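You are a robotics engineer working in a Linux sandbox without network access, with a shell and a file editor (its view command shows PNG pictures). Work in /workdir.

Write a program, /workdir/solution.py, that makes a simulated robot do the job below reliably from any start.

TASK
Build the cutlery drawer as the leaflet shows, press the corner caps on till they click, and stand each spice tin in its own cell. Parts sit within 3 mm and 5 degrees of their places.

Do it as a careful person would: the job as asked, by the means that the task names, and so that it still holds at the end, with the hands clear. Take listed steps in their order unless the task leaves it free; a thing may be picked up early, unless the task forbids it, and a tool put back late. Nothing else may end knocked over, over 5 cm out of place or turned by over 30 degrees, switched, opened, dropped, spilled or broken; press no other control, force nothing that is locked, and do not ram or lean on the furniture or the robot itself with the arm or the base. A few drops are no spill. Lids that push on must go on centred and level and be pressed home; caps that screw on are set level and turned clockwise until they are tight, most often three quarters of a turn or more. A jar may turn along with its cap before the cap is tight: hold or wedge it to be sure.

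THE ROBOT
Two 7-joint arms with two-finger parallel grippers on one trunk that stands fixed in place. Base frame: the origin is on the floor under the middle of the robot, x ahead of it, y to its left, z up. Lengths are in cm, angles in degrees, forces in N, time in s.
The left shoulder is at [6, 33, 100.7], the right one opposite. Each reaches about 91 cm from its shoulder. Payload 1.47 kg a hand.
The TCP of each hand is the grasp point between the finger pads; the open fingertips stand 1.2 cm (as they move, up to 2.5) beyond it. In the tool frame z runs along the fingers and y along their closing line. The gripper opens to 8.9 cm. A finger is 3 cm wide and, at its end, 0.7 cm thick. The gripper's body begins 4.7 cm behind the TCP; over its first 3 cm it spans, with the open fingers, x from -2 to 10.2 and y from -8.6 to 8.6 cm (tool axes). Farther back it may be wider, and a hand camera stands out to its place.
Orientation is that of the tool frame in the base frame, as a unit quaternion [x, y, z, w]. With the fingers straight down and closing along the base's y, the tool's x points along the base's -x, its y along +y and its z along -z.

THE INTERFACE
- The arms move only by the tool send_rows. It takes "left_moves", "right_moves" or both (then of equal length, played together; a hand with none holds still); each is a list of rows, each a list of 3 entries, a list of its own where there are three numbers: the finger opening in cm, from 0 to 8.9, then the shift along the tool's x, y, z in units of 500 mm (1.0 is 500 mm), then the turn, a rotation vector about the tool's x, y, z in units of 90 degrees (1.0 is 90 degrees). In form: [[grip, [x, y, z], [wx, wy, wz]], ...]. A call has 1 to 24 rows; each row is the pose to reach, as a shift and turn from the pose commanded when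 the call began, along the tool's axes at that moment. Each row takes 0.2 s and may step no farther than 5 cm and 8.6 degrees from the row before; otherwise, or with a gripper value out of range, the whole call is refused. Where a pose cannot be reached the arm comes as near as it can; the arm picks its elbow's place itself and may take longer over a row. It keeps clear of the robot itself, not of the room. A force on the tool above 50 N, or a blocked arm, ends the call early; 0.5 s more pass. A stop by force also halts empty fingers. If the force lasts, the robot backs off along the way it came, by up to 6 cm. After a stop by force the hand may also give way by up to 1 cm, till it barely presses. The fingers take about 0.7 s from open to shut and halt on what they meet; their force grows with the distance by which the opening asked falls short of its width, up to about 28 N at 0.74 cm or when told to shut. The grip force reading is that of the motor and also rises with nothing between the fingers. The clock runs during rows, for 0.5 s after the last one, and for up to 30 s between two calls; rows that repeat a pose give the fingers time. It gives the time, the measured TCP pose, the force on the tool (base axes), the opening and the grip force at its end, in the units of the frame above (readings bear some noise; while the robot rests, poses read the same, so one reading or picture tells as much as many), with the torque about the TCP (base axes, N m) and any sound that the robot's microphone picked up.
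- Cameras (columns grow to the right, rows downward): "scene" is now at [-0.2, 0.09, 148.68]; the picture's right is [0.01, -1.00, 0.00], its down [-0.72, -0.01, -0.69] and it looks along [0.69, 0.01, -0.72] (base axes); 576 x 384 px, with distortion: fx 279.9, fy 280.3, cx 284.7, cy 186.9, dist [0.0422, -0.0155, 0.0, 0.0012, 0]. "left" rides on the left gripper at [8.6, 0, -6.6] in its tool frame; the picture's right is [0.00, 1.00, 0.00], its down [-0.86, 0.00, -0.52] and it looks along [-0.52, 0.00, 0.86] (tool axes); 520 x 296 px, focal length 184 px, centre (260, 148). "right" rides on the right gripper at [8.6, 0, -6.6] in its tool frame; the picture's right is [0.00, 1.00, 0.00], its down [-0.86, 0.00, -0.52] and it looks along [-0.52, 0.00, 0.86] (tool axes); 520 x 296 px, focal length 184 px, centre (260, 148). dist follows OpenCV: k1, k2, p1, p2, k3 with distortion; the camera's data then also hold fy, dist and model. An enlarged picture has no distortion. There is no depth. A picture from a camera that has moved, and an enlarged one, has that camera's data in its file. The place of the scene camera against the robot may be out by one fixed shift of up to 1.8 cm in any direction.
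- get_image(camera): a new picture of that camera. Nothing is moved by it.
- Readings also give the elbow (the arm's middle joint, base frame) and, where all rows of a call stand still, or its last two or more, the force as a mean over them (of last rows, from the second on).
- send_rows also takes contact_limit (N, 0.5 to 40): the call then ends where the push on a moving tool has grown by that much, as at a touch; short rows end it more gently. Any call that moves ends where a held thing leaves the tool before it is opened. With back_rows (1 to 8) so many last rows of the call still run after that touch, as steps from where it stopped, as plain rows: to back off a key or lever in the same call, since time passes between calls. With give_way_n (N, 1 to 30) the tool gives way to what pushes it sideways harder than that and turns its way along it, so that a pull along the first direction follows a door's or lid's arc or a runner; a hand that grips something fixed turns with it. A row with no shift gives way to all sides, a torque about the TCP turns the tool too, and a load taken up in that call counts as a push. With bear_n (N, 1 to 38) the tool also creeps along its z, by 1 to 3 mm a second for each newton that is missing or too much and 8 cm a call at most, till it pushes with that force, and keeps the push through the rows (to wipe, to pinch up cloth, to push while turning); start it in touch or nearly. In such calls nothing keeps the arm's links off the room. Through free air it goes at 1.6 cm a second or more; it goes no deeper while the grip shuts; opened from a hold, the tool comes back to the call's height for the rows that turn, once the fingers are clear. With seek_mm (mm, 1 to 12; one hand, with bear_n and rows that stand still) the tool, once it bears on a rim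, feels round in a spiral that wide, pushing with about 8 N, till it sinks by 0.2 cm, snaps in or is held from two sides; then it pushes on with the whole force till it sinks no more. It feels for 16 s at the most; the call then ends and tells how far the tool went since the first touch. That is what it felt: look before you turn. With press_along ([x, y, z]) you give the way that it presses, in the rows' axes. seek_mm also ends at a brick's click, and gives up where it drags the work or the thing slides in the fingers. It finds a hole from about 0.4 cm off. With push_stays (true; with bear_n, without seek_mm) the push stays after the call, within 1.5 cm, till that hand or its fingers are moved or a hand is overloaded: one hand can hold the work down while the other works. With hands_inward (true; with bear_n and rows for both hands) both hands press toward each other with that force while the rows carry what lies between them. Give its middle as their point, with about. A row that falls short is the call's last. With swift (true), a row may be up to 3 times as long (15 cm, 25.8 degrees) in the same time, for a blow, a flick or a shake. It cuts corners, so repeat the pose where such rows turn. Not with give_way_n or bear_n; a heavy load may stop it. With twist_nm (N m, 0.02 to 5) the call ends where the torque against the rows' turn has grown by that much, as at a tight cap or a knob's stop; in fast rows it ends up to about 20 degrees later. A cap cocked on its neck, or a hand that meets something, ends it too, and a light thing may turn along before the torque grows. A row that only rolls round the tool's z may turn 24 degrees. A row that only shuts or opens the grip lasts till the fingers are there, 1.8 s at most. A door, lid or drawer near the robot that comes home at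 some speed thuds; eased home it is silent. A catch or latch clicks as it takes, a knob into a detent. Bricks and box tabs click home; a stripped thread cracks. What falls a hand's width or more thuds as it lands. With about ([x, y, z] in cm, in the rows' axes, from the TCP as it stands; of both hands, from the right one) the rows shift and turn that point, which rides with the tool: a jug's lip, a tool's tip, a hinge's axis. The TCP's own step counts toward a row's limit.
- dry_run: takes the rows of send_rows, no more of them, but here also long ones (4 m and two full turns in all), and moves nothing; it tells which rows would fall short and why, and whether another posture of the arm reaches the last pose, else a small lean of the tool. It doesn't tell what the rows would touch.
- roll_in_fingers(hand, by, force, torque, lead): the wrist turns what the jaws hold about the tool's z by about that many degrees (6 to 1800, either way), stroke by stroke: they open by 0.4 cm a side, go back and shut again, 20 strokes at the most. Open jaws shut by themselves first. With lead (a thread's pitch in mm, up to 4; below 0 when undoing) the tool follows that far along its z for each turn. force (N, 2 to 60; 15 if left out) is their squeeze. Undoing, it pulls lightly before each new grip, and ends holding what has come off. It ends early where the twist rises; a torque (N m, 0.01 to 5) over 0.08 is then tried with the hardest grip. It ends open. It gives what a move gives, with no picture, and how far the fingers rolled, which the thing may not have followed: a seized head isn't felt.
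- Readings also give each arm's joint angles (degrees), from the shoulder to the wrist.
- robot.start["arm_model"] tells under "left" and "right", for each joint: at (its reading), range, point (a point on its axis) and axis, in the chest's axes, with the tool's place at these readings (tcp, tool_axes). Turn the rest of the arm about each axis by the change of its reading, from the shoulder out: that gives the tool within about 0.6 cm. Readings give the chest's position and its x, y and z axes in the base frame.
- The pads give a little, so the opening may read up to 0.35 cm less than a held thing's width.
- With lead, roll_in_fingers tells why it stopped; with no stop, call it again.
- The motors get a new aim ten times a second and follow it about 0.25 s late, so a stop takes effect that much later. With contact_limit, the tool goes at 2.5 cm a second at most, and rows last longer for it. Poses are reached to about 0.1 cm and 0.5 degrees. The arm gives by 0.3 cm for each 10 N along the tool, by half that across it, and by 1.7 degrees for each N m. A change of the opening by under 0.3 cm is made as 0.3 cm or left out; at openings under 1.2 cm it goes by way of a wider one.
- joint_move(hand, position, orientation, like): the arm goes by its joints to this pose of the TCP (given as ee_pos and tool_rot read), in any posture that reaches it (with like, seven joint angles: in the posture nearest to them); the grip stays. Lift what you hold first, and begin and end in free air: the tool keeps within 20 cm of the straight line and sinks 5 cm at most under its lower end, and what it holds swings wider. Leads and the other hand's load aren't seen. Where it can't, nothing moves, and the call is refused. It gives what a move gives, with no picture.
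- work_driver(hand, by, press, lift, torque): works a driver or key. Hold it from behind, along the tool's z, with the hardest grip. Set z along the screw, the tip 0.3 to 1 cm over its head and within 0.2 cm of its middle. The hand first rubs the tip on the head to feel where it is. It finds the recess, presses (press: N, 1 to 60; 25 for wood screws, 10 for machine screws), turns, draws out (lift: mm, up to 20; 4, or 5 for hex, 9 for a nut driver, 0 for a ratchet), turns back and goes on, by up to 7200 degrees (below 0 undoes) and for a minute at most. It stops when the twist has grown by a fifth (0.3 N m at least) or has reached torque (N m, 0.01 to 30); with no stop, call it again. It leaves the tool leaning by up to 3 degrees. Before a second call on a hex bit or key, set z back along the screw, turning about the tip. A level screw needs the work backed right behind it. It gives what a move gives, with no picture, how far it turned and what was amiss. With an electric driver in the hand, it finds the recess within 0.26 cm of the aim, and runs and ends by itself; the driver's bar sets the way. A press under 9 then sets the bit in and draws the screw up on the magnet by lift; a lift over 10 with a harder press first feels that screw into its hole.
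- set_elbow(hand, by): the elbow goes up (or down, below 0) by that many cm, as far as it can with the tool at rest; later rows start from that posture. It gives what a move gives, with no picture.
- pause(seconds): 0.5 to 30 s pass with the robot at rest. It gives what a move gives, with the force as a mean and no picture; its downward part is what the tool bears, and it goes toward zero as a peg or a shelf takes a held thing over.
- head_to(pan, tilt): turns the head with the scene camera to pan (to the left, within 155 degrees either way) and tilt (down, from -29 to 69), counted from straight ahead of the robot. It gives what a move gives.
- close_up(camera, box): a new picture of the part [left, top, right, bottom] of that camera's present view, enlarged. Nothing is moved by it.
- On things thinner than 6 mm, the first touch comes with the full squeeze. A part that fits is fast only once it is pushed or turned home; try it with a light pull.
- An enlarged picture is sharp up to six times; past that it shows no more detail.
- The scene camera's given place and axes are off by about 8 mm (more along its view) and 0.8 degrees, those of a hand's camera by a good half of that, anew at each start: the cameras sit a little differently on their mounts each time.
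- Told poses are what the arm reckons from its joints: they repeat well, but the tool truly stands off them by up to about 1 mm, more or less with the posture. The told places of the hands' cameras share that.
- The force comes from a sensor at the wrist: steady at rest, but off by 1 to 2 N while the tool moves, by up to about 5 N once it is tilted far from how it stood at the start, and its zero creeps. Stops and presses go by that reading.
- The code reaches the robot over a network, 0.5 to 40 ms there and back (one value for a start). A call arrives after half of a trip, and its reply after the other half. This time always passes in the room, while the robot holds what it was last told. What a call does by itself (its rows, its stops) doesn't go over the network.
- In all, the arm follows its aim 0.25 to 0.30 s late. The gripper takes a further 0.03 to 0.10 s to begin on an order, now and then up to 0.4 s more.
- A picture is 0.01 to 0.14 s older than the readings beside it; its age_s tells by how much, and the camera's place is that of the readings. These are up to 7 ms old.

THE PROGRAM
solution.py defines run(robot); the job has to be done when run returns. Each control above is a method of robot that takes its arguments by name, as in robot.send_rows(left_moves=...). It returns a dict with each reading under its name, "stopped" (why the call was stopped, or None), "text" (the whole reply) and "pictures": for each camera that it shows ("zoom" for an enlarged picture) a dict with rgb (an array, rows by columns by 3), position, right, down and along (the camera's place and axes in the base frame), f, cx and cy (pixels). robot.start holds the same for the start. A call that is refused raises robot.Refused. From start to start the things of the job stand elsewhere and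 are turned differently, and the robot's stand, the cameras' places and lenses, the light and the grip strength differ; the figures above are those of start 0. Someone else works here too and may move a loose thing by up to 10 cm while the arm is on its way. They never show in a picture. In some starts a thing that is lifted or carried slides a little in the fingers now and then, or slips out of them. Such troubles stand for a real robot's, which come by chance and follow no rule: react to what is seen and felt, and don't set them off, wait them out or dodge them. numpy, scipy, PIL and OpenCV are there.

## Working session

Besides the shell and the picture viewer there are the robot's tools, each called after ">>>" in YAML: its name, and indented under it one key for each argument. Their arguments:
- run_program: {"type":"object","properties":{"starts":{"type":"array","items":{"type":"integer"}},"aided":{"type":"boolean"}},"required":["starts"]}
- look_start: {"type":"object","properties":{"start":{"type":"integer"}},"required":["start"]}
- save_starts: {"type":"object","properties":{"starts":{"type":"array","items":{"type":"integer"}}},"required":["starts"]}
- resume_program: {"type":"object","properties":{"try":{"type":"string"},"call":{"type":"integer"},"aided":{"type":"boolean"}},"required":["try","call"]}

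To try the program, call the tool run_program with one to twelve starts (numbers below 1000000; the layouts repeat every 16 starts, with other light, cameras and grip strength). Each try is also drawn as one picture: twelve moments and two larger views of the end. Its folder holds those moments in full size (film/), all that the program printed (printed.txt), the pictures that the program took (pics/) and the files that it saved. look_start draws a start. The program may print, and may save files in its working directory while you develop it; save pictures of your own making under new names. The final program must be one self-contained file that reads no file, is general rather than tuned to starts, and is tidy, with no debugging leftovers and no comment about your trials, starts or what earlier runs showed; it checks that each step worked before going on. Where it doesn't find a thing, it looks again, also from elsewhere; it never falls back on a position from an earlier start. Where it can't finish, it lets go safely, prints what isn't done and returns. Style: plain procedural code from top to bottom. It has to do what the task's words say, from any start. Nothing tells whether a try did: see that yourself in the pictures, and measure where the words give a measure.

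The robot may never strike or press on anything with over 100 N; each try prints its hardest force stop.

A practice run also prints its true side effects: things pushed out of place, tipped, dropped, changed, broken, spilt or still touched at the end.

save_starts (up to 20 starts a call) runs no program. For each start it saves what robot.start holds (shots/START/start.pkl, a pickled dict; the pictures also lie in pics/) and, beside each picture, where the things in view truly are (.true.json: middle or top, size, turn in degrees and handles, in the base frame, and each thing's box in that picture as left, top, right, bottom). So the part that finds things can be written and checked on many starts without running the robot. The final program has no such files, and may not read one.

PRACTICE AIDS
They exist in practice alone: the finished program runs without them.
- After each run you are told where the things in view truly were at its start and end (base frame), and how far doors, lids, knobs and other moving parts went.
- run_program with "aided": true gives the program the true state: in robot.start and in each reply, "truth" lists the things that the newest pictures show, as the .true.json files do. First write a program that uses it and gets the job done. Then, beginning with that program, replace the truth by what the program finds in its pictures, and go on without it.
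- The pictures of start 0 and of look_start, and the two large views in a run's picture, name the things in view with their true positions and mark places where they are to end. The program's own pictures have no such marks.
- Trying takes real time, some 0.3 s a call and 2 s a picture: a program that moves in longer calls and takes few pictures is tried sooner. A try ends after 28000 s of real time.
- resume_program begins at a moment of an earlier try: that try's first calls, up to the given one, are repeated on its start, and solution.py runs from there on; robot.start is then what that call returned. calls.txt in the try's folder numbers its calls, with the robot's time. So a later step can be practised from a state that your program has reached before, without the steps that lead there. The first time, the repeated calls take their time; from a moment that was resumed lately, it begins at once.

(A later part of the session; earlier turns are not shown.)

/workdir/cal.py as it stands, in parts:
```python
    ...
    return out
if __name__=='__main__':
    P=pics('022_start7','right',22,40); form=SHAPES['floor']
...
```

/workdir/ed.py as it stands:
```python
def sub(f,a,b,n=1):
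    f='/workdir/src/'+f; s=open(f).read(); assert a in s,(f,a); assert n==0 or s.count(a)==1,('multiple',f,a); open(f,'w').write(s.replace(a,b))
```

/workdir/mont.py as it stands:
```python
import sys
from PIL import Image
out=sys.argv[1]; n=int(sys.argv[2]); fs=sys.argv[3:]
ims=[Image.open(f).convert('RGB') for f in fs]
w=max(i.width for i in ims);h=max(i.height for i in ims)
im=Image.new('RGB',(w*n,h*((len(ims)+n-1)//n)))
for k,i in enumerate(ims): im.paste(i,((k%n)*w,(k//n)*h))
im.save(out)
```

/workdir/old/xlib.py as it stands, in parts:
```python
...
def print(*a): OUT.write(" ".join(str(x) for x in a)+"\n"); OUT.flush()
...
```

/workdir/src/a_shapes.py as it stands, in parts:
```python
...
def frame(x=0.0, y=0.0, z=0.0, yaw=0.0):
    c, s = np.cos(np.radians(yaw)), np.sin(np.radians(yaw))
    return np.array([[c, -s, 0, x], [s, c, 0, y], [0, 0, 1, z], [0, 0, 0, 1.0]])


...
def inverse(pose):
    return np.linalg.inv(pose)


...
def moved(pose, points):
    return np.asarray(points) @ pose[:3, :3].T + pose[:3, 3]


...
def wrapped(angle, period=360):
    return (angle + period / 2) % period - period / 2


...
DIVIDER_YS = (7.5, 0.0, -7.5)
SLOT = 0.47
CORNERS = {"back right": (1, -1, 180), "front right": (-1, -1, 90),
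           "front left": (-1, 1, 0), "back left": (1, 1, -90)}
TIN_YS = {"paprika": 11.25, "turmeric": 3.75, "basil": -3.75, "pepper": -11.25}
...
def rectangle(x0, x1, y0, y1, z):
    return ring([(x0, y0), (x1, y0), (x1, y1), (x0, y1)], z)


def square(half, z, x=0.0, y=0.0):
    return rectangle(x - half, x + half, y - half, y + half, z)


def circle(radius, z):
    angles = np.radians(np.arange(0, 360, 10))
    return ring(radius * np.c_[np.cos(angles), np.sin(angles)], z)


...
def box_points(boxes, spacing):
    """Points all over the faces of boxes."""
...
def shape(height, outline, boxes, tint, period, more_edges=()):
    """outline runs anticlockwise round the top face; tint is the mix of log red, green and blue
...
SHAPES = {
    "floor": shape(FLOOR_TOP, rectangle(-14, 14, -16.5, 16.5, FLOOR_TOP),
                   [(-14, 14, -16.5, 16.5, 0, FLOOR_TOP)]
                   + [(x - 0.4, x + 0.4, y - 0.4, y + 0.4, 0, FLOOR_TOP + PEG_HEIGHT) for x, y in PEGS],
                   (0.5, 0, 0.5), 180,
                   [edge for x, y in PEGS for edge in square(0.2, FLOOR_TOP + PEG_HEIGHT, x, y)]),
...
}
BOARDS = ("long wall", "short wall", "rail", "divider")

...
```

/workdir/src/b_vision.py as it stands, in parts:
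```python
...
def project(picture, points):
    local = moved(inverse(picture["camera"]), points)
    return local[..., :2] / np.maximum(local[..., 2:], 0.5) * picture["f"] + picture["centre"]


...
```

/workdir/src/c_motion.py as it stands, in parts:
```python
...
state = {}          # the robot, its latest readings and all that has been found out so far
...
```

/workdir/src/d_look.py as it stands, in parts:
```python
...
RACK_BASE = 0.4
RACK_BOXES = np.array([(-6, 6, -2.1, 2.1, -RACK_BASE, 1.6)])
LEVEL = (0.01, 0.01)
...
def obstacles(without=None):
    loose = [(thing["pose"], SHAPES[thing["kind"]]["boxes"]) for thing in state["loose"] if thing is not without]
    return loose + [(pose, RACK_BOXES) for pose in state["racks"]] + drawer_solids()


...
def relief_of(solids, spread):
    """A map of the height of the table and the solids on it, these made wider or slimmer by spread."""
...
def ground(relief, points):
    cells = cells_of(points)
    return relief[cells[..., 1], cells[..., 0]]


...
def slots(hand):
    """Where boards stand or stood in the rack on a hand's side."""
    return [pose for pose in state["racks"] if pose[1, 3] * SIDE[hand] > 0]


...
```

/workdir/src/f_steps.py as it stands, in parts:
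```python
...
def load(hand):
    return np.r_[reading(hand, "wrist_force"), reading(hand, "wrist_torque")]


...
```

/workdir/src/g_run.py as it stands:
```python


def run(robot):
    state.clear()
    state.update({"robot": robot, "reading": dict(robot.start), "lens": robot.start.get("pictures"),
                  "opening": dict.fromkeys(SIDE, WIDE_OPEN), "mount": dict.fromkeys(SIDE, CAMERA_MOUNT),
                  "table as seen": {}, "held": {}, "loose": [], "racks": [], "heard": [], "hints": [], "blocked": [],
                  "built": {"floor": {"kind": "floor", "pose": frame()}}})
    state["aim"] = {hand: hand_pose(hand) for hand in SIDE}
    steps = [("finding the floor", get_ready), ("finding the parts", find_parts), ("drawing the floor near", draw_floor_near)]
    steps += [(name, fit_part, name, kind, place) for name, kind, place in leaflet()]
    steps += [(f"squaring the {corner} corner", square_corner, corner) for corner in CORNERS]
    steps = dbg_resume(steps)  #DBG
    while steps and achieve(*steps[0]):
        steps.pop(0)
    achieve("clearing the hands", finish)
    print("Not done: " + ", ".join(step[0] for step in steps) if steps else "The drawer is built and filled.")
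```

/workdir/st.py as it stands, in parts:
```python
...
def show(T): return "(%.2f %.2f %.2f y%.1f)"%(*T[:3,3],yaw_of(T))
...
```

```bash
cd /workdir && cat x.py xdrop.py mkplans.py st.py off.py lg.sh; ls runs | tail -30; ls runs/023_start0
```

```text
_move = move
_DROP = {"at": None}
class Dropped(Exception): pass
def move(hand, *goals, **options):
    way = options.get("by_way_of")
    if way and _DROP["at"] is not None:
        path = list(way) + line(way[-1], goals[-1], 3.5)
        k = int(_DROP["at"] * len(path)); _DROP["at"] = None
        b = max(0, k - 18)
        if b: follow({hand: path[:b]})
        w = state["held"][hand]["width"]; path = path + path[-1:] * 6
        rows = []
        for i in range(b, k + 5):
            s = difference(aim(hand), path[i]); rows.append([0 if i < k else min(8.9, w + 0.6), list(s[:3] / 50), list(s[3:] / 90)])
        call("send_rows", **{hand + "_moves": rows}); state["aim"][hand] = path[k + 4]
        dbg("INJECT", state["held"][hand]["kind"], show(path[k + 2] @ state["held"][hand]["pose"]))
        set_opening(hand, 0)
        raise Setback("the held thing left the tool")
    return _move(hand, *goals, **options)
def collect(name, kind, place, rng):
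    hand, place = fetch(kind, place)
    _DROP["at"] = rng.uniform(0, 0.9)
    try: line_up(hand, place, ENTRY_HEIGHTS[kind][0] + 0.7)
    except Setback: pass
    del state["held"][hand]
    x, y = hand_pose(hand)[:2, 3]; hand = "left" if y > 0 else "right"
    state["hints"] = []
    pics, truth = [], []
    for dx, dy in ((-8, 0), (0, 10), (6, 0), (0, -10)):
        pics.append(look_down(hand, x + dx, y + dy, 31)); truth.append(state["reading"].get("truth"))
        pics.append(take_picture(hand, [x, y, state["table"]], 12))
    pickle.dump((kind, hand, (x, y), [dict(p, rgb=p["rgb"].astype(np.uint8)) for p in pics], truth, {k: v for k, v in state.items() if k not in ("robot", "reading")}, state["reading"]["arm_model"]), open("drop%d.pkl" % _D["n"], "wb"))
def dbg_resume(steps):
    key = tuple(np.round(state["reading"]["left_ee_pos"], 2)); rng = np.random.default_rng(int(abs(sum(key)) * 100))
    plan_ = pickle.load(open("/workdir/plans.pkl", "rb")); mode = plan_[min(plan_, key=lambda k: np.abs(np.subtract(k, key)).sum())]
    out = steps[:3]
    for m, (name, kind, place) in zip(mode.replace(" ", ""), leaflet()):
        if m == "b": out.append((name, fit_part, name, kind, place))
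        if m == "d": out.append((name, collect, name, kind, place, rng))
    return out

_move = move
_DROP = {"at": None}
class Dropped(Exception): pass
def move(hand, *goals, **options):
    way = options.get("by_way_of")
    if way and _DROP["at"] is not None:
        path = list(way) + line(way[-1], goals[-1], 3.5)
        k = int(_DROP["at"] * len(path)); _DROP["at"] = None
        b = max(0, k - 18)
        if b: follow({hand: path[:b]})
        w = state["held"][hand]["width"]; path = path + path[-1:] * 6
        rows = []
        for i in range(b, k + 5):
            s = difference(aim(hand), path[i]); rows.append([0 if i < k else min(8.9, w + 0.6), list(s[:3] / 50), list(s[3:] / 90)])
        call("send_rows", **{hand + "_moves": rows}); state["aim"][hand] = path[k + 4]
        dbg("INJECT", state["held"][hand]["kind"], show(path[k + 2] @ state["held"][hand]["pose"]))
        set_opening(hand, 0)
        raise Setback("the held thing left the tool")
    return _move(hand, *goals, **options)
import pickle,sys,numpy as np
P=eval(sys.argv[1])
pickle.dump({tuple(np.round(pickle.load(open(f'shots/{s}/start.pkl','rb'))['left_ee_pos'],2)):m for s,m in P.items()},open('plans.pkl','wb'))
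import pickle,glob,sys
exec(''.join(open(f).read() for f in sorted(glob.glob('/workdir/src/[a-g]_*.py'))))
np.set_printoptions(suppress=True, precision=2, linewidth=250)
def dbg(*a): print(*a)
def dbg_fit(*a): pass
def show(T): return "(%.2f %.2f %.2f y%.1f)"%(*T[:3,3],yaw_of(T))
def load_state(run,n):
    old=pickle.load(open(f'/workdir/runs/{run}/state{n}.pkl','rb'))
    state.update(old); state['reading']={'arm_model':old['arm_model'],'chest position':old.get('chest',[0,0,100.7])}
import pickle,glob,sys
exec(open('/workdir/src/a_shapes.py').read()+open('/workdir/src/b_vision.py').read())
np.set_printoptions(suppress=True, precision=3, linewidth=250)
def load(run,k):
    kind,pics,form,guess,pose,solids=pickle.load(open(f'/workdir/runs/{run}/fit{k:03d}.pkl','rb'))
    pics=[dict(p,rgb=cv2.imdecode(p['rgb'],1).astype(np.float32)) for p in pics]
    return kind,pics,form,guess,pose,solids
def overlay(p,pose,edges,solids,z=1):
    im=np.ascontiguousarray(p['rgb'].astype(np.uint8)[...,::-1]);P=moved(pose,edges[:,:3])
    im=cv2.resize(im,None,fx=z,fy=z,interpolation=cv2.INTER_CUBIC)
    for u,v in (project(p,P[in_sight(p,P,solids)])+.5)*z-.5: cv2.circle(im,(int(round(u)),int(round(v))),1,(255,0,255),-1)
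    return im
#!/bin/bash
# lg.sh RUN [from to] : short log, or full log between call numbers
f=$(ls -d runs/$1* | head -1)/out.txt
if [ -z "$2" ]; then grep -v ' > \|colour\|candidate\|fit#\|STATE\|changed by as much\|scan \| ease \|joint_move' $f | cut -c1-200
else awk -v a=$2 -v b=$3 '{n=substr($1,2)+0; if(n>=a&&n<=b)print}' $f | grep -v colour | sed 's/the force on the tool changed by as much as was asked; the commanded pose now lies on the row.s line, as far along as the tool got/TOUCH/; s/  */ /g' | cut -c1-220; fi
015_start3
016_start3
017_start3
018_start3
019_start0
019_start1
019_start2
019_start4
020_start3
021_start3
022_start0
022_start10
022_start2
022_start5
022_start6
022_start7
022_start8
022_start9
023_start0
023_start1
023_start10
023_start11
023_start12
023_start13
023_start14
023_start15
023_start3
023_start4
023_start6
023_start7
aims.txt
calls.txt
drop159.pkl
drop189.pkl
drop217.pkl
drop242.pkl
film
film.png
fit001.jpg
fit001.pkl
fit002.jpg
fit002.pkl
fit003.jpg
fit003.pkl
fit004.jpg
fit004.pkl
fit005.jpg
fit005.pkl
fit006.jpg
fit006.pkl
fit007.jpg
fit007.pkl
fit008.jpg
fit008.pkl
fit009.jpg
fit009.pkl
fit010.jpg
fit010.pkl
fit011.jpg
fit011.pkl
fit012.jpg
fit012.pkl
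fit013.jpg
fit013.pkl
fit014.jpg
fit014.pkl
fit015.jpg
fit015.pkl
fit016.jpg
fit016.pkl
fit017.jpg
fit017.pkl
fit018.jpg
fit018.pkl
fit019.jpg
fit019.pkl
fit020.jpg
fit020.pkl
fit021.jpg
fit021.pkl
fit022.jpg
fit022.pkl
fit023.jpg
fit023.pkl
fit024.jpg
fit024.pkl
fit025.jpg
fit025.pkl
fit026.jpg
fit026.pkl
fit027.jpg
fit027.pkl
fit028.jpg
fit028.pkl
fit029.jpg
fit029.pkl
fit030.jpg
fit030.pkl
fit031.jpg
fit031.pkl
fit032.jpg
fit032.pkl
fit033.jpg
fit033.pkl
fit034.jpg
fit034.pkl
fit035.jpg
fit035.pkl
fit036.jpg
fit036.pkl
fit037.jpg
fit037.pkl
fit038.jpg
fit038.pkl
fit039.jpg
fit039.pkl
fit040.jpg
fit040.pkl
fit041.jpg
fit041.pkl
fit042.jpg
fit042.pkl
fit043.jpg
fit043.pkl
fit044.jpg
fit044.pkl
fit045.jpg
fit045.pkl
fit046.jpg
fit046.pkl
fit047.jpg
fit047.pkl
fit048.jpg
fit048.pkl
fit049.jpg
fit049.pkl
fit050.jpg
fit050.pkl
fit051.jpg
fit051.pkl
fit052.jpg
fit052.pkl
out.txt
pics
printed.txt
solution.py
state0.pkl
state114.pkl
state159.pkl
state189.pkl
state217.pkl
state242.pkl
state36.pkl
state96.pkl
```

```bash
cd /workdir && cat > dv.py <<'E'
import pickle,glob,cv2,numpy as np,sys
fs=sorted(glob.glob('runs/023_start*/drop*.pkl'))
ims=[]
for i,f in enumerate(fs):
    kind,hand,spot,pics,truth,st,am=pickle.load(open(f,'rb'))
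    print(i,f[9:],kind,hand,np.round(spot,1),len(st['built']))
    im=np.ascontiguousarray(pics[0]['rgb'][...,::-1]); cv2.putText(im,f'{i} {kind}',(4,16),0,.6,(0,0,255),2); ims.append(im)
while len(ims)%12: ims.append(ims[0]*0)
for k in range(0,len(ims),12):
    cv2.imwrite(f'm{k//12+1}.png',np.vstack([np.hstack(ims[k+r*3:k+r*3+3]) for r in range(4)]))
print(truth[0][:2])
E
python3 dv.py
```

```text
0 start0/drop159.pkl post right [74.2 -8.5] 1
1 start0/drop189.pkl post right [ 56.1 -12.6] 1
2 start0/drop217.pkl post left [58.8 19.1] 1
3 start0/drop242.pkl post left [82.2 27.8] 1
4 start1/drop506.pkl divider left [65.3  6.8] 10
5 start1/drop529.pkl divider right [ 68.8 -19.9] 10
6 start11/drop198.pkl post right [74.9 -8.8] 1
7 start11/drop256.pkl post left [67.2 26.2] 2
8 start11/drop297.pkl post left [70.3 12.9] 2
9 start11/drop319.pkl long wall left [77.1  1.4] 2
10 start12/drop319.pkl long wall left [66.  13.1] 6
11 start12/drop341.pkl short wall left [61.9 13.7] 6
12 start13/drop362.pkl short wall left [68.4 17.5] 7
13 start14/drop393.pkl short wall left [62.  13.5] 8
14 start14/drop416.pkl rail right [67.6 -9.3] 8
15 start15/drop445.pkl cap right [73.4 -7.3] 9
16 start15/drop472.pkl cap right [ 59.2 -14.2] 9
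17 start15/drop498.pkl cap left [58.9 22.1] 9
18 start15/drop523.pkl cap left [79.6 26.3] 9
19 start15/drop548.pkl rail right [68.  -0.7] 9
20 start3/drop441.pkl cap right [69.4 -4.7] 9
21 start3/drop468.pkl cap left [64.3  8.1] 9
22 start3/drop493.pkl cap left [58.9 39. ] 9
23 start3/drop520.pkl cap left [73. 14.] 9
24 start3/drop544.pkl rail right [66.9 -0.7] 9
25 start4/drop503.pkl divider right [67.7 -9.4] 11
26 start4/drop525.pkl divider right [ 67.6 -11.6] 11
27 start6/drop588.pkl paprika left [71.9  7. ] 13
28 start6/drop614.pkl turmeric right [ 67.  -12.6] 13
29 start6/drop641.pkl basil right [ 80.3 -15.9] 13
30 start7/drop196.pkl post right [57.8 -8.7] 2
31 start7/drop226.pkl post left [71.5 32.1] 2
32 start7/drop254.pkl post left [70.2 13. ] 2
33 start7/drop276.pkl long wall left [64.4  8.8] 2
[{'name': 'drawer floor', 'centre': [64.7, -1.1, 76.5], 'size': [33.0, 28.0, 5.0], 'yaw': -81.0, 'tilt': 0, 'foot_top_z': [74.0, 79.0]}, {'name': 'corner post', 'centre': [53.4, -0.2, 76.9], 'size': [2.6, 2.6, 6.9], 'yaw': -65.0, 'tilt': 90, 'foot_top_z': [75.6, 78.2]}]
```

View /workdir/m1.png

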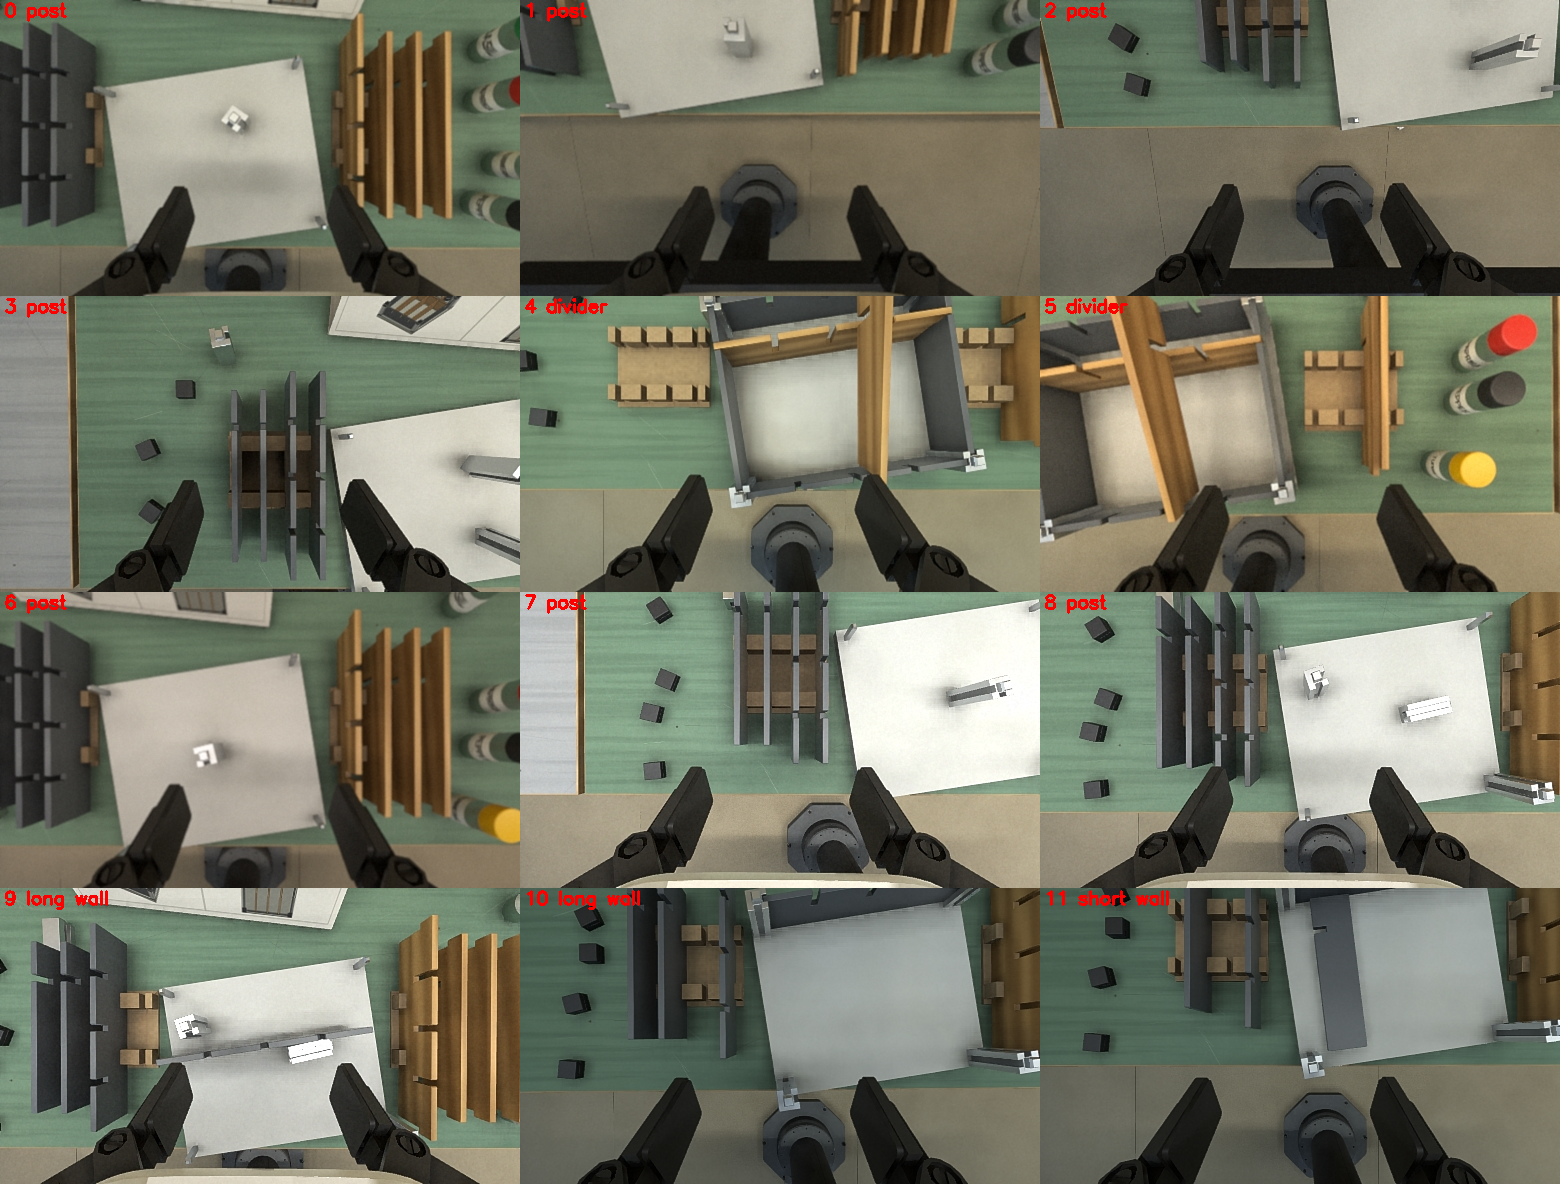

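View /workdir/m3.png

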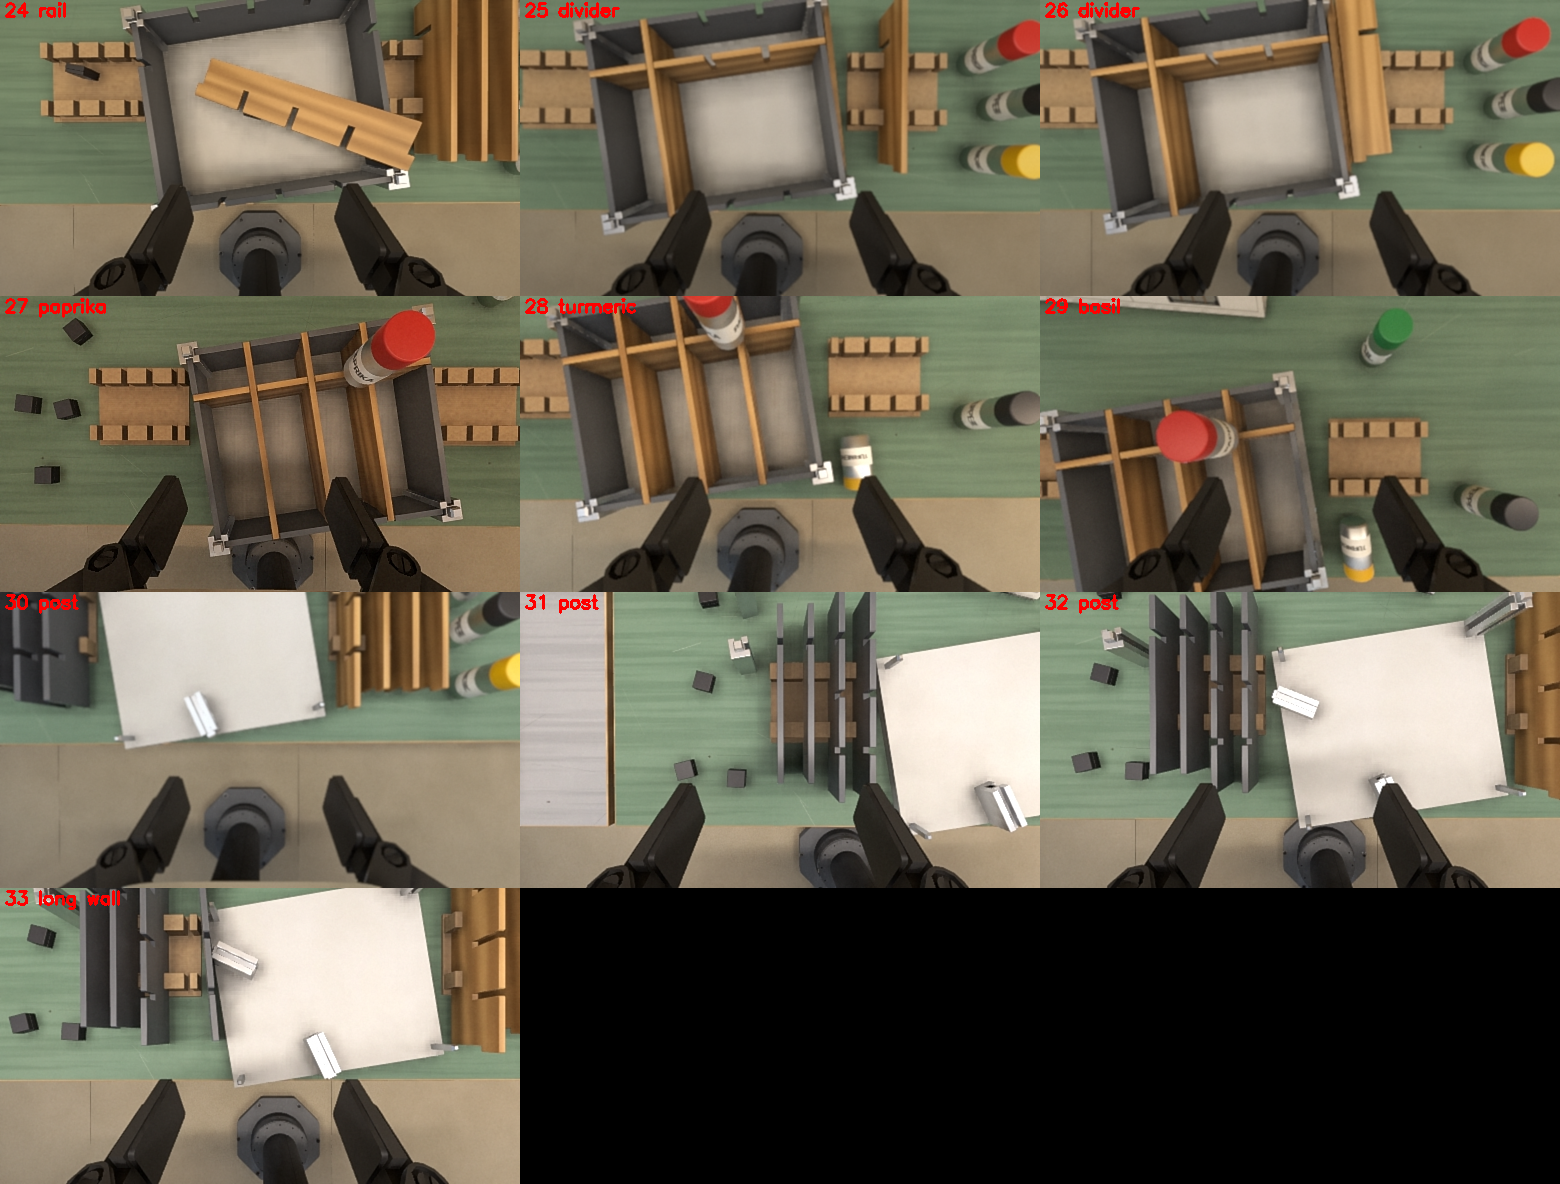

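```bash
cd /workdir && python3 - <<'E'
import json,glob
for s in (0,1,2,5):
    f=glob.glob(f'shots/{s}/pics/*scene.true.json')[0]
    d=json.load(open(f)); d=d if isinstance(d,list) else d.get('things',d)
    for t in d:
        if any(k in t['name'] for k in ('rack','wall','rail','divider','leaf','stand')) or (s==0): print(s,t['name'],t.get('centre'),t.get('size'),t.get('yaw'))
E
python3 -c "import cv2,numpy,scipy;print(cv2.__version__,numpy.__version__,scipy.__version__)"; nproc
```

```text
0 drawer floor [68.7, -1.2, 76.5] [33.0, 28.0, 5.0] -91.0
0 corner post [59.1, 36.0, 77.4] [2.6, 2.6, 6.9] -67.0
0 corner post [63.7, 38.9, 77.4] [2.6, 2.6, 6.9] -88.0
0 corner post [70.5, 38.6, 77.4] [2.6, 2.6, 6.9] -84.0
0 corner post [90.9, 38.1, 77.4] [2.6, 2.6, 6.9] -55.0
0 long drawer wall [69.5, 20.2, 77.4] [28.5, 0.8, 6.0] 0.0
0 short drawer wall [69.5, 28.2, 77.4] [23.5, 0.8, 6.0] 0.0
0 long drawer wall [69.5, 24.2, 77.4] [28.5, 0.8, 6.0] 0.0
0 short drawer wall [69.5, 32.2, 77.4] [23.5, 0.8, 6.0] 0.0
0 oak cross rail [69.5, -22.2, 77.4] [30.8, 0.8, 6.0] 0.0
0 oak divider [69.5, -26.2, 77.4] [25.8, 0.8, 6.0] 0.0
0 oak divider [69.5, -30.2, 77.4] [25.8, 0.8, 6.0] 0.0
0 oak divider [69.5, -34.2, 77.4] [25.8, 0.8, 6.0] 0.0
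0 paprika tin [74.3, -44.8, 78.0] [4.4, 4.4, 8.0] -82.0
0 turmeric tin [63.7, -47.9, 78.0] [4.4, 4.4, 8.0] -92.0
0 basil tin [82.8, -45.6, 78.0] [4.4, 4.4, 8.0] -87.0
1 long drawer wall [69.5, 20.2, 77.4] [28.5, 0.8, 6.0] 0.0
1 short drawer wall [69.5, 28.2, 77.4] [23.5, 0.8, 6.0] 0.0
1 long drawer wall [69.5, 24.2, 77.4] [28.5, 0.8, 6.0] 0.0
1 short drawer wall [70.1, 32.2, 77.4] [23.5, 0.8, 6.0] -1.0
1 oak cross rail [69.5, -22.2, 77.4] [30.8, 0.8, 6.0] 0.0
1 oak divider [69.5, -26.2, 77.4] [25.8, 0.8, 6.0] 0.0
1 oak divider [69.5, -30.2, 77.4] [25.8, 0.8, 6.0] 0.0
1 oak divider [69.7, -34.2, 77.4] [25.8, 0.8, 6.0] -1.0
2 long drawer wall [69.5, 20.2, 77.4] [28.5, 0.8, 6.0] 0.0
2 short drawer wall [69.5, 28.2, 77.4] [23.5, 0.8, 6.0] 0.0
2 long drawer wall [69.5, 24.2, 77.4] [28.5, 0.8, 6.0] 0.0
2 short drawer wall [69.5, 32.2, 77.4] [23.5, 0.8, 6.0] 0.0
2 oak cross rail [69.5, -22.2, 77.4] [30.8, 0.8, 6.0] 0.0
2 oak divider [69.5, -26.2, 77.4] [25.8, 0.8, 6.0] 0.0
2 oak divider [69.5, -30.2, 77.4] [25.8, 0.8, 6.0] 0.0
2 oak divider [69.5, -34.2, 77.4] [25.8, 0.8, 6.0] 0.0
5 long drawer wall [69.5, 20.2, 77.4] [28.5, 0.8, 6.0] 0.0
5 short drawer wall [69.5, 28.2, 77.4] [23.5, 0.8, 6.0] 0.0
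5 long drawer wall [69.5, 24.2, 77.4] [28.5, 0.8, 6.0] 0.0
5 short drawer wall [69.5, 32.2, 77.4] [23.5, 0.8, 6.0] 0.0
5 oak cross rail [69.5, -22.2, 77.4] [30.8, 0.8, 6.0] 0.0
5 oak divider [69.5, -26.2, 77.4] [25.8, 0.8, 6.0] 0.0
5 oak divider [69.5, -30.2, 77.4] [25.8, 0.8, 6.0] 0.0
5 oak divider [69.5, -34.2, 77.4] [25.8, 0.8, 6.0] 0.0
4.12.0 2.3.5 1.16.1
2
```

```bash
cd /workdir && cp -r src src_bak3 && cat > t5.py <<'E'
from st import *
fs=sorted(glob.glob('runs/023_start*/drop*.pkl'))
ims=[]
for i,v in ((28,0),(28,6),(4,0),(4,2)):
    kind,hand,spot,pics,truth,st,am=pickle.load(open(fs[i],'rb')); state.update(st)
    side='left' if i==4 else 'right'
    c=np.mean([p[:3,3] for p in slots(side)],axis=0); print([show(p) for p in slots(side)])
    boxes=[(-6,6,-7.7,7.7,-.4,0)]+[(x-1,x+1,a,b,0,2) for x in (-4.5,4.5) for a,b in ((-7.7,-6.5),(-5.5,-2.5),(-1.5,1.5),(2.5,5.5),(6.5,7.7))]
    p=pics[v]; z=4
    im=cv2.resize(np.ascontiguousarray(p['rgb'][...,::-1]),None,fx=z,fy=z,interpolation=cv2.INTER_CUBIC)
    for b in boxes:
        P=moved(frame(*c),[(b[0],b[2],b[5]),(b[1],b[2],b[5]),(b[1],b[3],b[5]),(b[0],b[3],b[5])])
        cv2.polylines(im,[((project(p,P)+.5)*z-.5).round().astype(np.int32)],True,(255,0,255))
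    u,w=(project(p,c)*z).astype(int); im=cv2.copyMakeBorder(im,300,300,300,300,0)
    ims.append(im[w+80:w+520,u+20:u+580])
cv2.imwrite('m1.png',np.vstack([np.hstack(ims[:2]),np.hstack(ims[2:])]))
E
python3 t5.py
```

```text
['(69.49 -26.20 74.45 y-0.0)', '(69.49 -22.20 74.45 y0.0)', '(69.49 -30.19 74.45 y0.0)', '(69.46 -34.17 74.44 y0.0)']
['(69.49 -26.20 74.45 y-0.0)', '(69.49 -22.20 74.45 y0.0)', '(69.49 -30.19 74.45 y0.0)', '(69.46 -34.17 74.44 y0.0)']
['(69.40 28.15 74.37 y-0.0)', '(69.40 20.22 74.37 y-0.0)', '(69.40 24.19 74.37 y-0.0)', '(70.05 32.10 74.37 y-0.4)']
['(69.40 28.15 74.37 y-0.0)', '(69.40 20.22 74.37 y-0.0)', '(69.40 24.19 74.37 y-0.0)', '(70.05 32.10 74.37 y-0.4)']
```

View /workdir/m1.png

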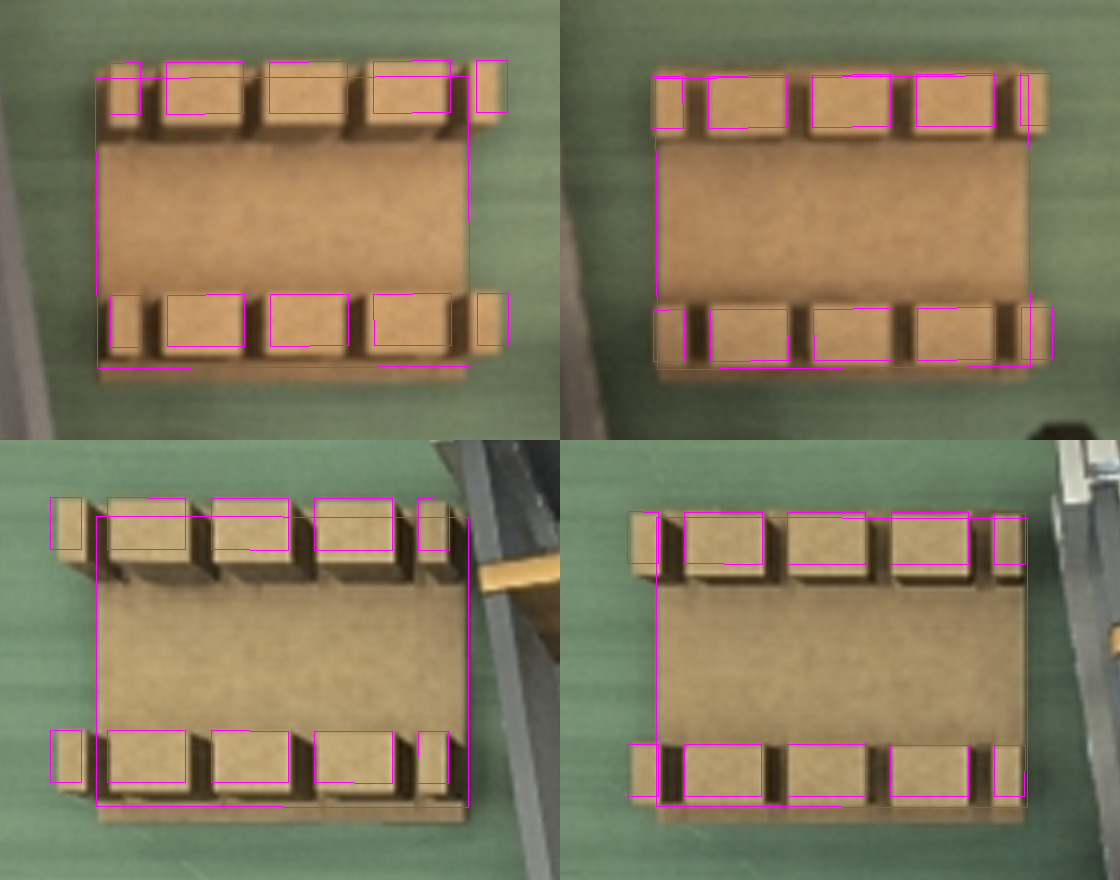

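```bash
cd /workdir && cat > src/d_stray.py <<'E'


# ---------------------------------------------------------------- finding a part in any pose
# Many poses are tried: the part's silhouette has to lie, in all views, on edges that no known thing explains.

SECTORS = 8
CUBE_TURNS = Rotation.create_group("O")


@lru_cache
def prism(kind, density):
    """Pieces of the edges of the convex prism that a part roughly is:
    their middles, their spans and the normals of the two faces that meet there."""
    x, y = SHAPES[kind]["size"][:2] / 2 - [EAR * (kind in OAK), 0]
    sides = np.array(circle(x, 0, 30) if kind in TIN_YS else rectangle(-x, x, -y, y, 0), float)
    up, top = np.array([0, 0, 1]), np.array([0, 0, SHAPES[kind]["height"]])
    normals, pieces = np.cross(sides[:, 1] - sides[:, 0], up), []
    for (a, b), normal, previous in zip(sides, normals, np.roll(normals, 1, axis=0)):
        for start, span, other in ((a, b - a, -up), (a + top, b - a, up), (a, top, previous)):
            count = int(density * np.linalg.norm(span) ** 0.5)
            pieces += [(start + span * (k + 0.5) / count, span / count, normal, other) for k in range(count)]
    return np.float32(pieces).transpose(1, 2, 0)


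def render(picture, solids):
    """The solids as the camera would see them: their depth, and their faces in arbitrary colours."""
    size = picture["rgb"].shape[1::-1]
    rays = np.dstack([(np.dstack(np.meshgrid(*map(np.arange, size))) - picture["centre"]) / picture["f"],
                      np.ones(size[::-1])])
    depth, faces = np.full(size[::-1], 1e3, np.float32), np.zeros(rays.shape, np.float32)
    for pose, boxes in solids:
        view = inverse(pose) @ picture["camera"]
        for box in boxes:
            corners = np.clip(project(picture, moved(pose, box_points(box, np.inf))), 0, size).astype(int)
            (left, top), (right, bottom) = corners.min(axis=0), corners.max(axis=0) + 2
            window = np.s_[top:bottom, left:right]
            hits = (box.reshape(3, 2).T - view[:3, 3])[:, None, None] / (rays[window] @ view[:3, :3].T + 1e-9)
            enter, leave = hits.min(axis=0).max(axis=2), hits.max(axis=0).min(axis=2)
            shows = (0 < enter) & (enter < np.minimum(leave, depth[window]))
            depth[window][shows] = enter[shows]
            faces[window][shows] = state["dice"].uniform(0, 255, (3, 3))[hits.min(axis=0).argmax(axis=2)[shows]]
    return depth, faces


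def edge_distances(rgb):
    """For each sector of directions, how far each pixel is from an edge that runs that way."""
    shade = cv2.GaussianBlur(200 * np.log(rgb + 25), (0, 0), 0.7)
    dx, dy = cv2.Sobel(shade, -1, 1, 0), cv2.Sobel(shade, -1, 0, 1)
    edges = cv2.Canny(dx.astype(np.int16), dy.astype(np.int16), 25, 50, L2gradient=True) > 0
    sectors = np.arctan2(-2 * (dx * dy).sum(axis=2), (dy * dy - dx * dx).sum(axis=2)) * SECTORS / 2 / np.pi
    return np.array([cv2.distanceTransform(np.uint8(~edges | (abs(wrapped(sectors - k, SECTORS)) > 0.9)), cv2.DIST_L2, 5)
                     for k in range(SECTORS)]).clip(0, 99)


def evidence(picture, solids):
    """A picture with the depth of the known things, and a blurred and a sharp map of the merit of edges."""
    depth, faces = render(picture, [picture["fingers"], *solids])
    depth[cv2.dilate(np.uint8(depth < 13), np.ones((9, 9), np.uint8), borderValue=1) > 0] = 0
    distances, known = edge_distances(picture["rgb"]), edge_distances(faces) < 2.1
    fresh = [cv2.distanceTransform(layer, cv2.DIST_L2, 5).clip(0, 99) for layer in np.uint8((distances > 0) | known)]
    merits = []
    for width in (4.5, 1.6):
        nearness = np.exp(-np.square(fresh) / width ** 2)
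        clutter = np.array([cv2.blur(layer, (25, 25)) for layer in nearness])
        merits.append(np.maximum(nearness - 0.3 - 0.7 * clutter, np.where(known, 0, -1), dtype=np.float32))
    return dict(picture, depth=depth, merits=merits)


def merit_of(poses, kind, views, sharp):
    """The length of silhouette that lies on edges, less that which doesn't, for each pose."""
    middles, spans, *normals = prism(kind, 3.2 if sharp else 1.6)
    total = 0
    for view in views:
        seen = np.float32(inverse(view["camera"]) @ poses)
        turns, shifts = seen[:, :3, :3].transpose(1, 0, 2), seen[:, :3, 3].T[..., None]
        points, steps, eyes = turns @ middles + shifts, turns @ spans, -(turns * shifts).sum(axis=0)
        one, other = (eyes @ normal > (middles * normal).sum(axis=0) for normal in normals)
        flat = points[:2] / np.maximum(points[2], 1)
        dx, dy = steps[:2] - flat * steps[2]
        u, v = (np.clip(flat[k] * view["f"] + float(view["centre"][k] + 0.5), 0, view["depth"].shape[1 - k] - 1)
                .astype(np.int32) for k in (0, 1))
        sectors = np.rint(np.arctan2(dy, dx) * (SECTORS / np.pi)).astype(np.int32) % SECTORS
        shows = (one != other) & (points[2] < view["depth"][v, u] + 0.6)
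        total += (view["merits"][sharp][sectors, v, u] * np.sqrt(dx * dx + dy * dy) * shows).sum(axis=1)
    return total / len(views)


def heights_over(relief, poses, kind):
    """How far the part would be, in each pose, above what is under it."""
    points = SHAPES[kind]["skin"] @ poses[:, :3, :3].transpose(0, 2, 1) + poses[:, None, :3, 3]
    return (points[..., 2] - ground(relief, points)).min(axis=1)


def poses_from(kind, centres, turns):
    poses = np.tile(np.eye(4), (len(centres), 1, 1))
    poses[:, :3, :3], poses[:, :3, 3] = turns, centres - turns @ SHAPES[kind]["centre"]
    return poses


def random_poses(kind, spot, radius, count):
    """Poses round a spot, up to wall height over the table; some lie on a face and some lean."""
    dice, turns = state["dice"], CUBE_TURNS.as_matrix()
    turns = dice.choice(turns[abs(turns[:, 2, 0]) < 0.5] if kind in BOARDS else turns, count)
    lean = dice.uniform(-1, 1, (count, 3)) * ([45, 15, 15] if kind in BOARDS else 45) * (dice.random((count, 3)) < 0.5)
    turns = (Rotation.from_euler("z", dice.uniform(0, 360, (count, 1)), degrees=True).as_matrix() @ turns
             @ Rotation.from_rotvec(lean, degrees=True).as_matrix())
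    heights = state["table"] + 8 * dice.random(count) ** 1.5 + abs(turns[:, 2]) @ SHAPES[kind]["size"] / 2
    return poses_from(kind, np.c_[spot + dice.uniform(-radius, radius, (count, 2)), heights], turns)


def best_pose(kind, views, poses, solids):
    """Lets the best of some poses climb by ever smaller random steps. Gives the winner as (merit, pose)."""
    slim, wide, size = relief_of(solids, -0.25), relief_of(solids, 0.5), SHAPES[kind]["size"]
    levers = np.sqrt(size @ size - size ** 2) / 2

    def merits(poses, sharp):
        values = np.concatenate([merit_of(poses[k:k + 1000], kind, views, sharp) for k in range(0, len(poses), 1000)])
        if sharp:
            unreal = np.maximum(-heights_over(slim, poses, kind), heights_over(wide, poses, kind)) - 0.25
            values -= abs(values) * np.clip(0.3 * unreal, 0, 0.5)
        return values

    values = merits(poses, False)
    for count, step, rounds in ((800, 0.6, 4), (250, 0.35, 5), (60, 0.2, 10), (10, 0.1, 15), (3, 0.04, 20)):
        poses = poses[np.argsort(-values)[:count]]
        for _ in range(rounds):
            nudges = state["dice"].normal(0, step, (len(poses), 12, 6)) * (state["dice"].random((len(poses), 12, 6)) < 0.6)
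            nudges[:, 0] = 0
            nudges, poses = nudges.reshape(-1, 6), np.repeat(poses, 12, axis=0)
            poses = poses_from(kind, poses[:, :3] @ np.r_[SHAPES[kind]["centre"], 1] + nudges[:, :3],
                               poses[:, :3, :3] @ Rotation.from_rotvec(nudges[:, 3:] / levers).as_matrix())
            values = merits(poses, step < 0.3).reshape(-1, 12)
            poses, values = poses[12 * np.arange(len(values)) + values.argmax(axis=1)], values.max(axis=1)
    return values.max() / size.sum(), poses[values.argmax()]
E
python3 - <<'E'
from ed import sub
sub('a_shapes.py','''def circle(radius, z):
    angles = np.radians(np.arange(0, 360, 10))''','''def circle(radius, z, step=10):
    angles = np.radians(np.arange(0, 360, step))''')
sub('a_shapes.py','SLOT = 0.47\n','SLOT = 0.47\nEAR = 0.87\n')
sub('a_shapes.py','BOARDS = ("long wall", "short wall", "rail", "divider")','OAK = ("rail", "divider")\nBOARDS = ("long wall", "short wall", *OAK)')
sub('d_look.py','RACK_BOXES = np.array([(-6, 6, -2.1, 2.1, -RACK_BASE, 1.6)])','''RACK_BOXES = np.array([(-6.4, 6.4, -1.85, 1.85, -RACK_BASE, 0)]
                      + [(x - 1.1, x + 1.1, *ys, 0, 2) for x in (-4.5, 4.5) for ys in ((-1.85, -0.5), (0.5, 1.85))])''')
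sub('g_run.py','"built": {','"dice": np.random.default_rng(0), "built": {')
E
cat > t6.py <<'E'
from st import *
import time
fs=sorted(glob.glob('runs/023_start*/drop*.pkl'))
NAME={'post':'corner post','long wall':'long drawer wall','short wall':'short drawer wall','rail':'oak cross rail','divider':'oak divider','cap':'cap'}
def draw(p,kind,pose,z=2,size=130):
    im=cv2.resize(np.ascontiguousarray(p['rgb'].astype(np.uint8)[...,::-1]),None,fx=z,fy=z,interpolation=cv2.INTER_CUBIC)
    m,s,n1,n2=prism(kind,3.2); eye=moved(inverse(pose),p['camera'][:3,3]); sil=((eye-m.T)*n1.T).sum(1)*((eye-m.T)*n2.T).sum(1)<0
    for u,v in (project(p,moved(pose,m.T[sil]))+.5)*z-.5: cv2.circle(im,(int(round(u)),int(round(v))),1,(255,0,255),-1)
    u,v=np.clip(project(p,moved(pose,SHAPES[kind]['centre']))*z,0,im.shape[1::-1]).astype(int)
    return cv2.copyMakeBorder(im,size,size,size,size,0)[v:v+2*size,u:u+2*size].copy()
if __name__=='__main__':
  ids=list(map(int,sys.argv[2:])) or range(len(fs)); ims=[]
  for i in ids:
    kind,hand,spot,pics,truth,st,am=pickle.load(open(fs[i],'rb')); state.update(st); state['dice']=np.random.default_rng(0)
    t=time.time(); solids=obstacles()
    views=[evidence(dict(p,rgb=p['rgb'].astype(np.float32)),solids) for p in pics[::2]]; t1=time.time()-t
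    merit,pose=best_pose(kind,views,random_poses(kind,np.array(spot),22,250000),solids)
    c=moved(pose,SHAPES[kind]['centre'])
    T=[x for tt in truth for x in tt if NAME.get(kind,kind) in x['name']]
    b=min(T,key=lambda x:np.linalg.norm(c-x['centre']),default=None)
    print(i,kind,'%.2f'%merit,c,'tilt %.0f'%np.degrees(np.arccos(abs(pose[2,2]))),b and (c-b['centre'],b['tilt']),'%.1f %.1fs'%(t1,time.time()-t),flush=True)
    v=max(views,key=lambda v:merit_of(pose[None],kind,[v],True)[0])
    im=draw(v,kind,pose,1.2 if kind in BOARDS else 2.5); cv2.putText(im,f'{i} {kind} {merit:.2f}',(4,16),0,.55,(0,0,255),2); ims.append(im)
  while len(ims)%6: ims.append(ims[0]*0)
  cv2.imwrite(sys.argv[1],np.vstack([np.hstack(ims[k:k+6]) for k in range(0,len(ims),6)]))
E
export OMP_NUM_THREADS=1 OPENBLAS_NUM_THREADS=1; (python3 t6.py m1.png $(seq 0 17) > o1.txt 2>&1 & python3 t6.py m2.png $(seq 18 33) > o2.txt 2>&1; wait); cat o1.txt o2.txt; python3 mont.py m3.png 1 m1.png m2.png
```

```text
0 post 0.30 [70.07 -5.13 78.98] tilt 1 (array([-0.13, -0.03, -0.02]), 0) 1.0 3.6s
1 post 0.29 [58.84 -7.21 78.98] tilt 1 (array([-0.06, -0.11, -0.02]), 0) 0.8 3.5s
2 post 0.15 [69.97 -3.78 80.43] tilt 3 (array([-0.23,  1.32,  1.43]), 0) 0.7 3.1s
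3 post 0.23 [88.5  34.06 76.9 ] tilt 1 (array([ 0.  ,  0.06, -0.5 ]), 0) 0.9 3.2s
4 divider 0.24 [59.32 -4.45 82.07] tilt 12 (array([-5.88, -0.55, -1.13]), 12) 0.9 4.5s
5 divider 0.22 [ 69.24 -30.25  79.13] tilt 1 (array([-1.26,  0.65, -0.07]), 14) 0.9 4.3s
6 post 0.30 [65.31 -1.79 78.99] tilt 0 (array([ 0.01,  0.01, -0.01]), 0) 0.9 3.3s
7 post 0.38 [83.98 34.05 75.52] tilt 88 (array([-0.02, -0.15,  0.22]), 90) 0.8 3.3s
8 post 0.48 [66.31 -6.4  76.8 ] tilt 89 (array([ 0.01, -0.1 , -0.1 ]), 90) 1.1 3.6s
9 long wall 0.41 [67.11  0.98 78.72] tilt 1 (array([0.01, 0.08, 0.12]), 0) 0.9 4.6s
10 long wall 0.42 [69.21 20.27 77.63] tilt 1 (array([-0.09,  0.07,  0.23]), 0) 0.9 4.4s
11 short wall 0.87 [63.62  7.63 76.11] tilt 88 (array([-0.08,  0.13,  0.11]), 90) 0.8 4.0s
12 short wall 0.24 [49.06 25.18 76.97] tilt 2 (array([-20.44,  -2.82,  -0.43]), 5) 0.8 4.1s
13 short wall 0.63 [65.78 18.24 76.48] tilt 82 (array([ 0.08, -0.06, -0.12]), 97) 1.2 4.5s
14 rail 0.16 [ 47.   -28.09  75.94] tilt 72 (array([-22.6 ,  -8.69,  -0.46]), 42) 0.9 4.6s
15 cap 0.71 [63.74 -1.21 76.25] tilt 3 None 0.9 2.9s
16 cap 0.88 [63.73 -1.19 76.22] tilt 5 None 1.1 2.4s
17 cap 0.86 [63.82 -1.37 76.29] tilt 10 None 0.8 2.4s
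18 cap 0.83 [84.03 36.85 74.75] tilt 13 None 1.0 3.0s
19 rail 0.52 [64.1  -4.24 79.23] tilt 87 (array([-0.  ,  0.06, -0.07]), 96) 1.4 5.5s
20 cap 0.91 [64.63  0.43 76.31] tilt 3 None 0.9 2.9s
21 cap 0.91 [64.66  0.34 76.12] tilt 5 None 0.9 2.6s
22 cap 0.77 [57.98 47.77 74.73] tilt 7 None 0.7 2.5s
23 cap 0.72 [64.64  0.36 76.12] tilt 2 None 0.9 2.7s
24 rail 0.59 [64.04 -5.48 79.47] tilt 83 (array([-0.06, -0.08, -0.03]), 97) 0.8 4.4s
25 divider 0.26 [ 69.9  -17.58  77.2 ] tilt 18 (array([0.6 , 0.12, 0.3 ]), 19) 1.0 4.6s
26 divider 0.52 [ 70.66 -21.36  77.09] tilt 81 (array([-0.04, -0.06,  0.49]), 90) 1.1 4.5s
27 paprika 0.44 [72.56 -5.8  85.62] tilt 1 (array([-0.04,  0.2 ,  0.02]), 0) 1.0 5.3s
28 turmeric 0.38 [72.55 -5.98 85.57] tilt 1 (array([16.85, 18.52,  9.37]), 90) 1.0 6.7s
29 basil 0.48 [ 86.56 -27.94  77.95] tilt 2 (array([ 0.06, -0.04, -0.05]), 0) 0.9 5.4s
30 post 0.38 [53.44 -0.35 76.9 ] tilt 89 (array([ 0.04, -0.15,  0.  ]), 90) 0.9 3.2s
31 post 0.29 [75.68 37.55 77.6 ] tilt 1 (array([ 0.08, -0.05,  0.2 ]), 0) 0.8 3.3s
32 post 0.46 [67.9  13.79 76.99] tilt 86 (array([ 0.1 , -0.11,  0.09]), 90) 0.8 3.4s
33 long wall 0.49 [69.97 16.79 76.94] tilt 16 (array([ 0.07, -0.11, -0.06]), 17) 1.3 4.9s
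```

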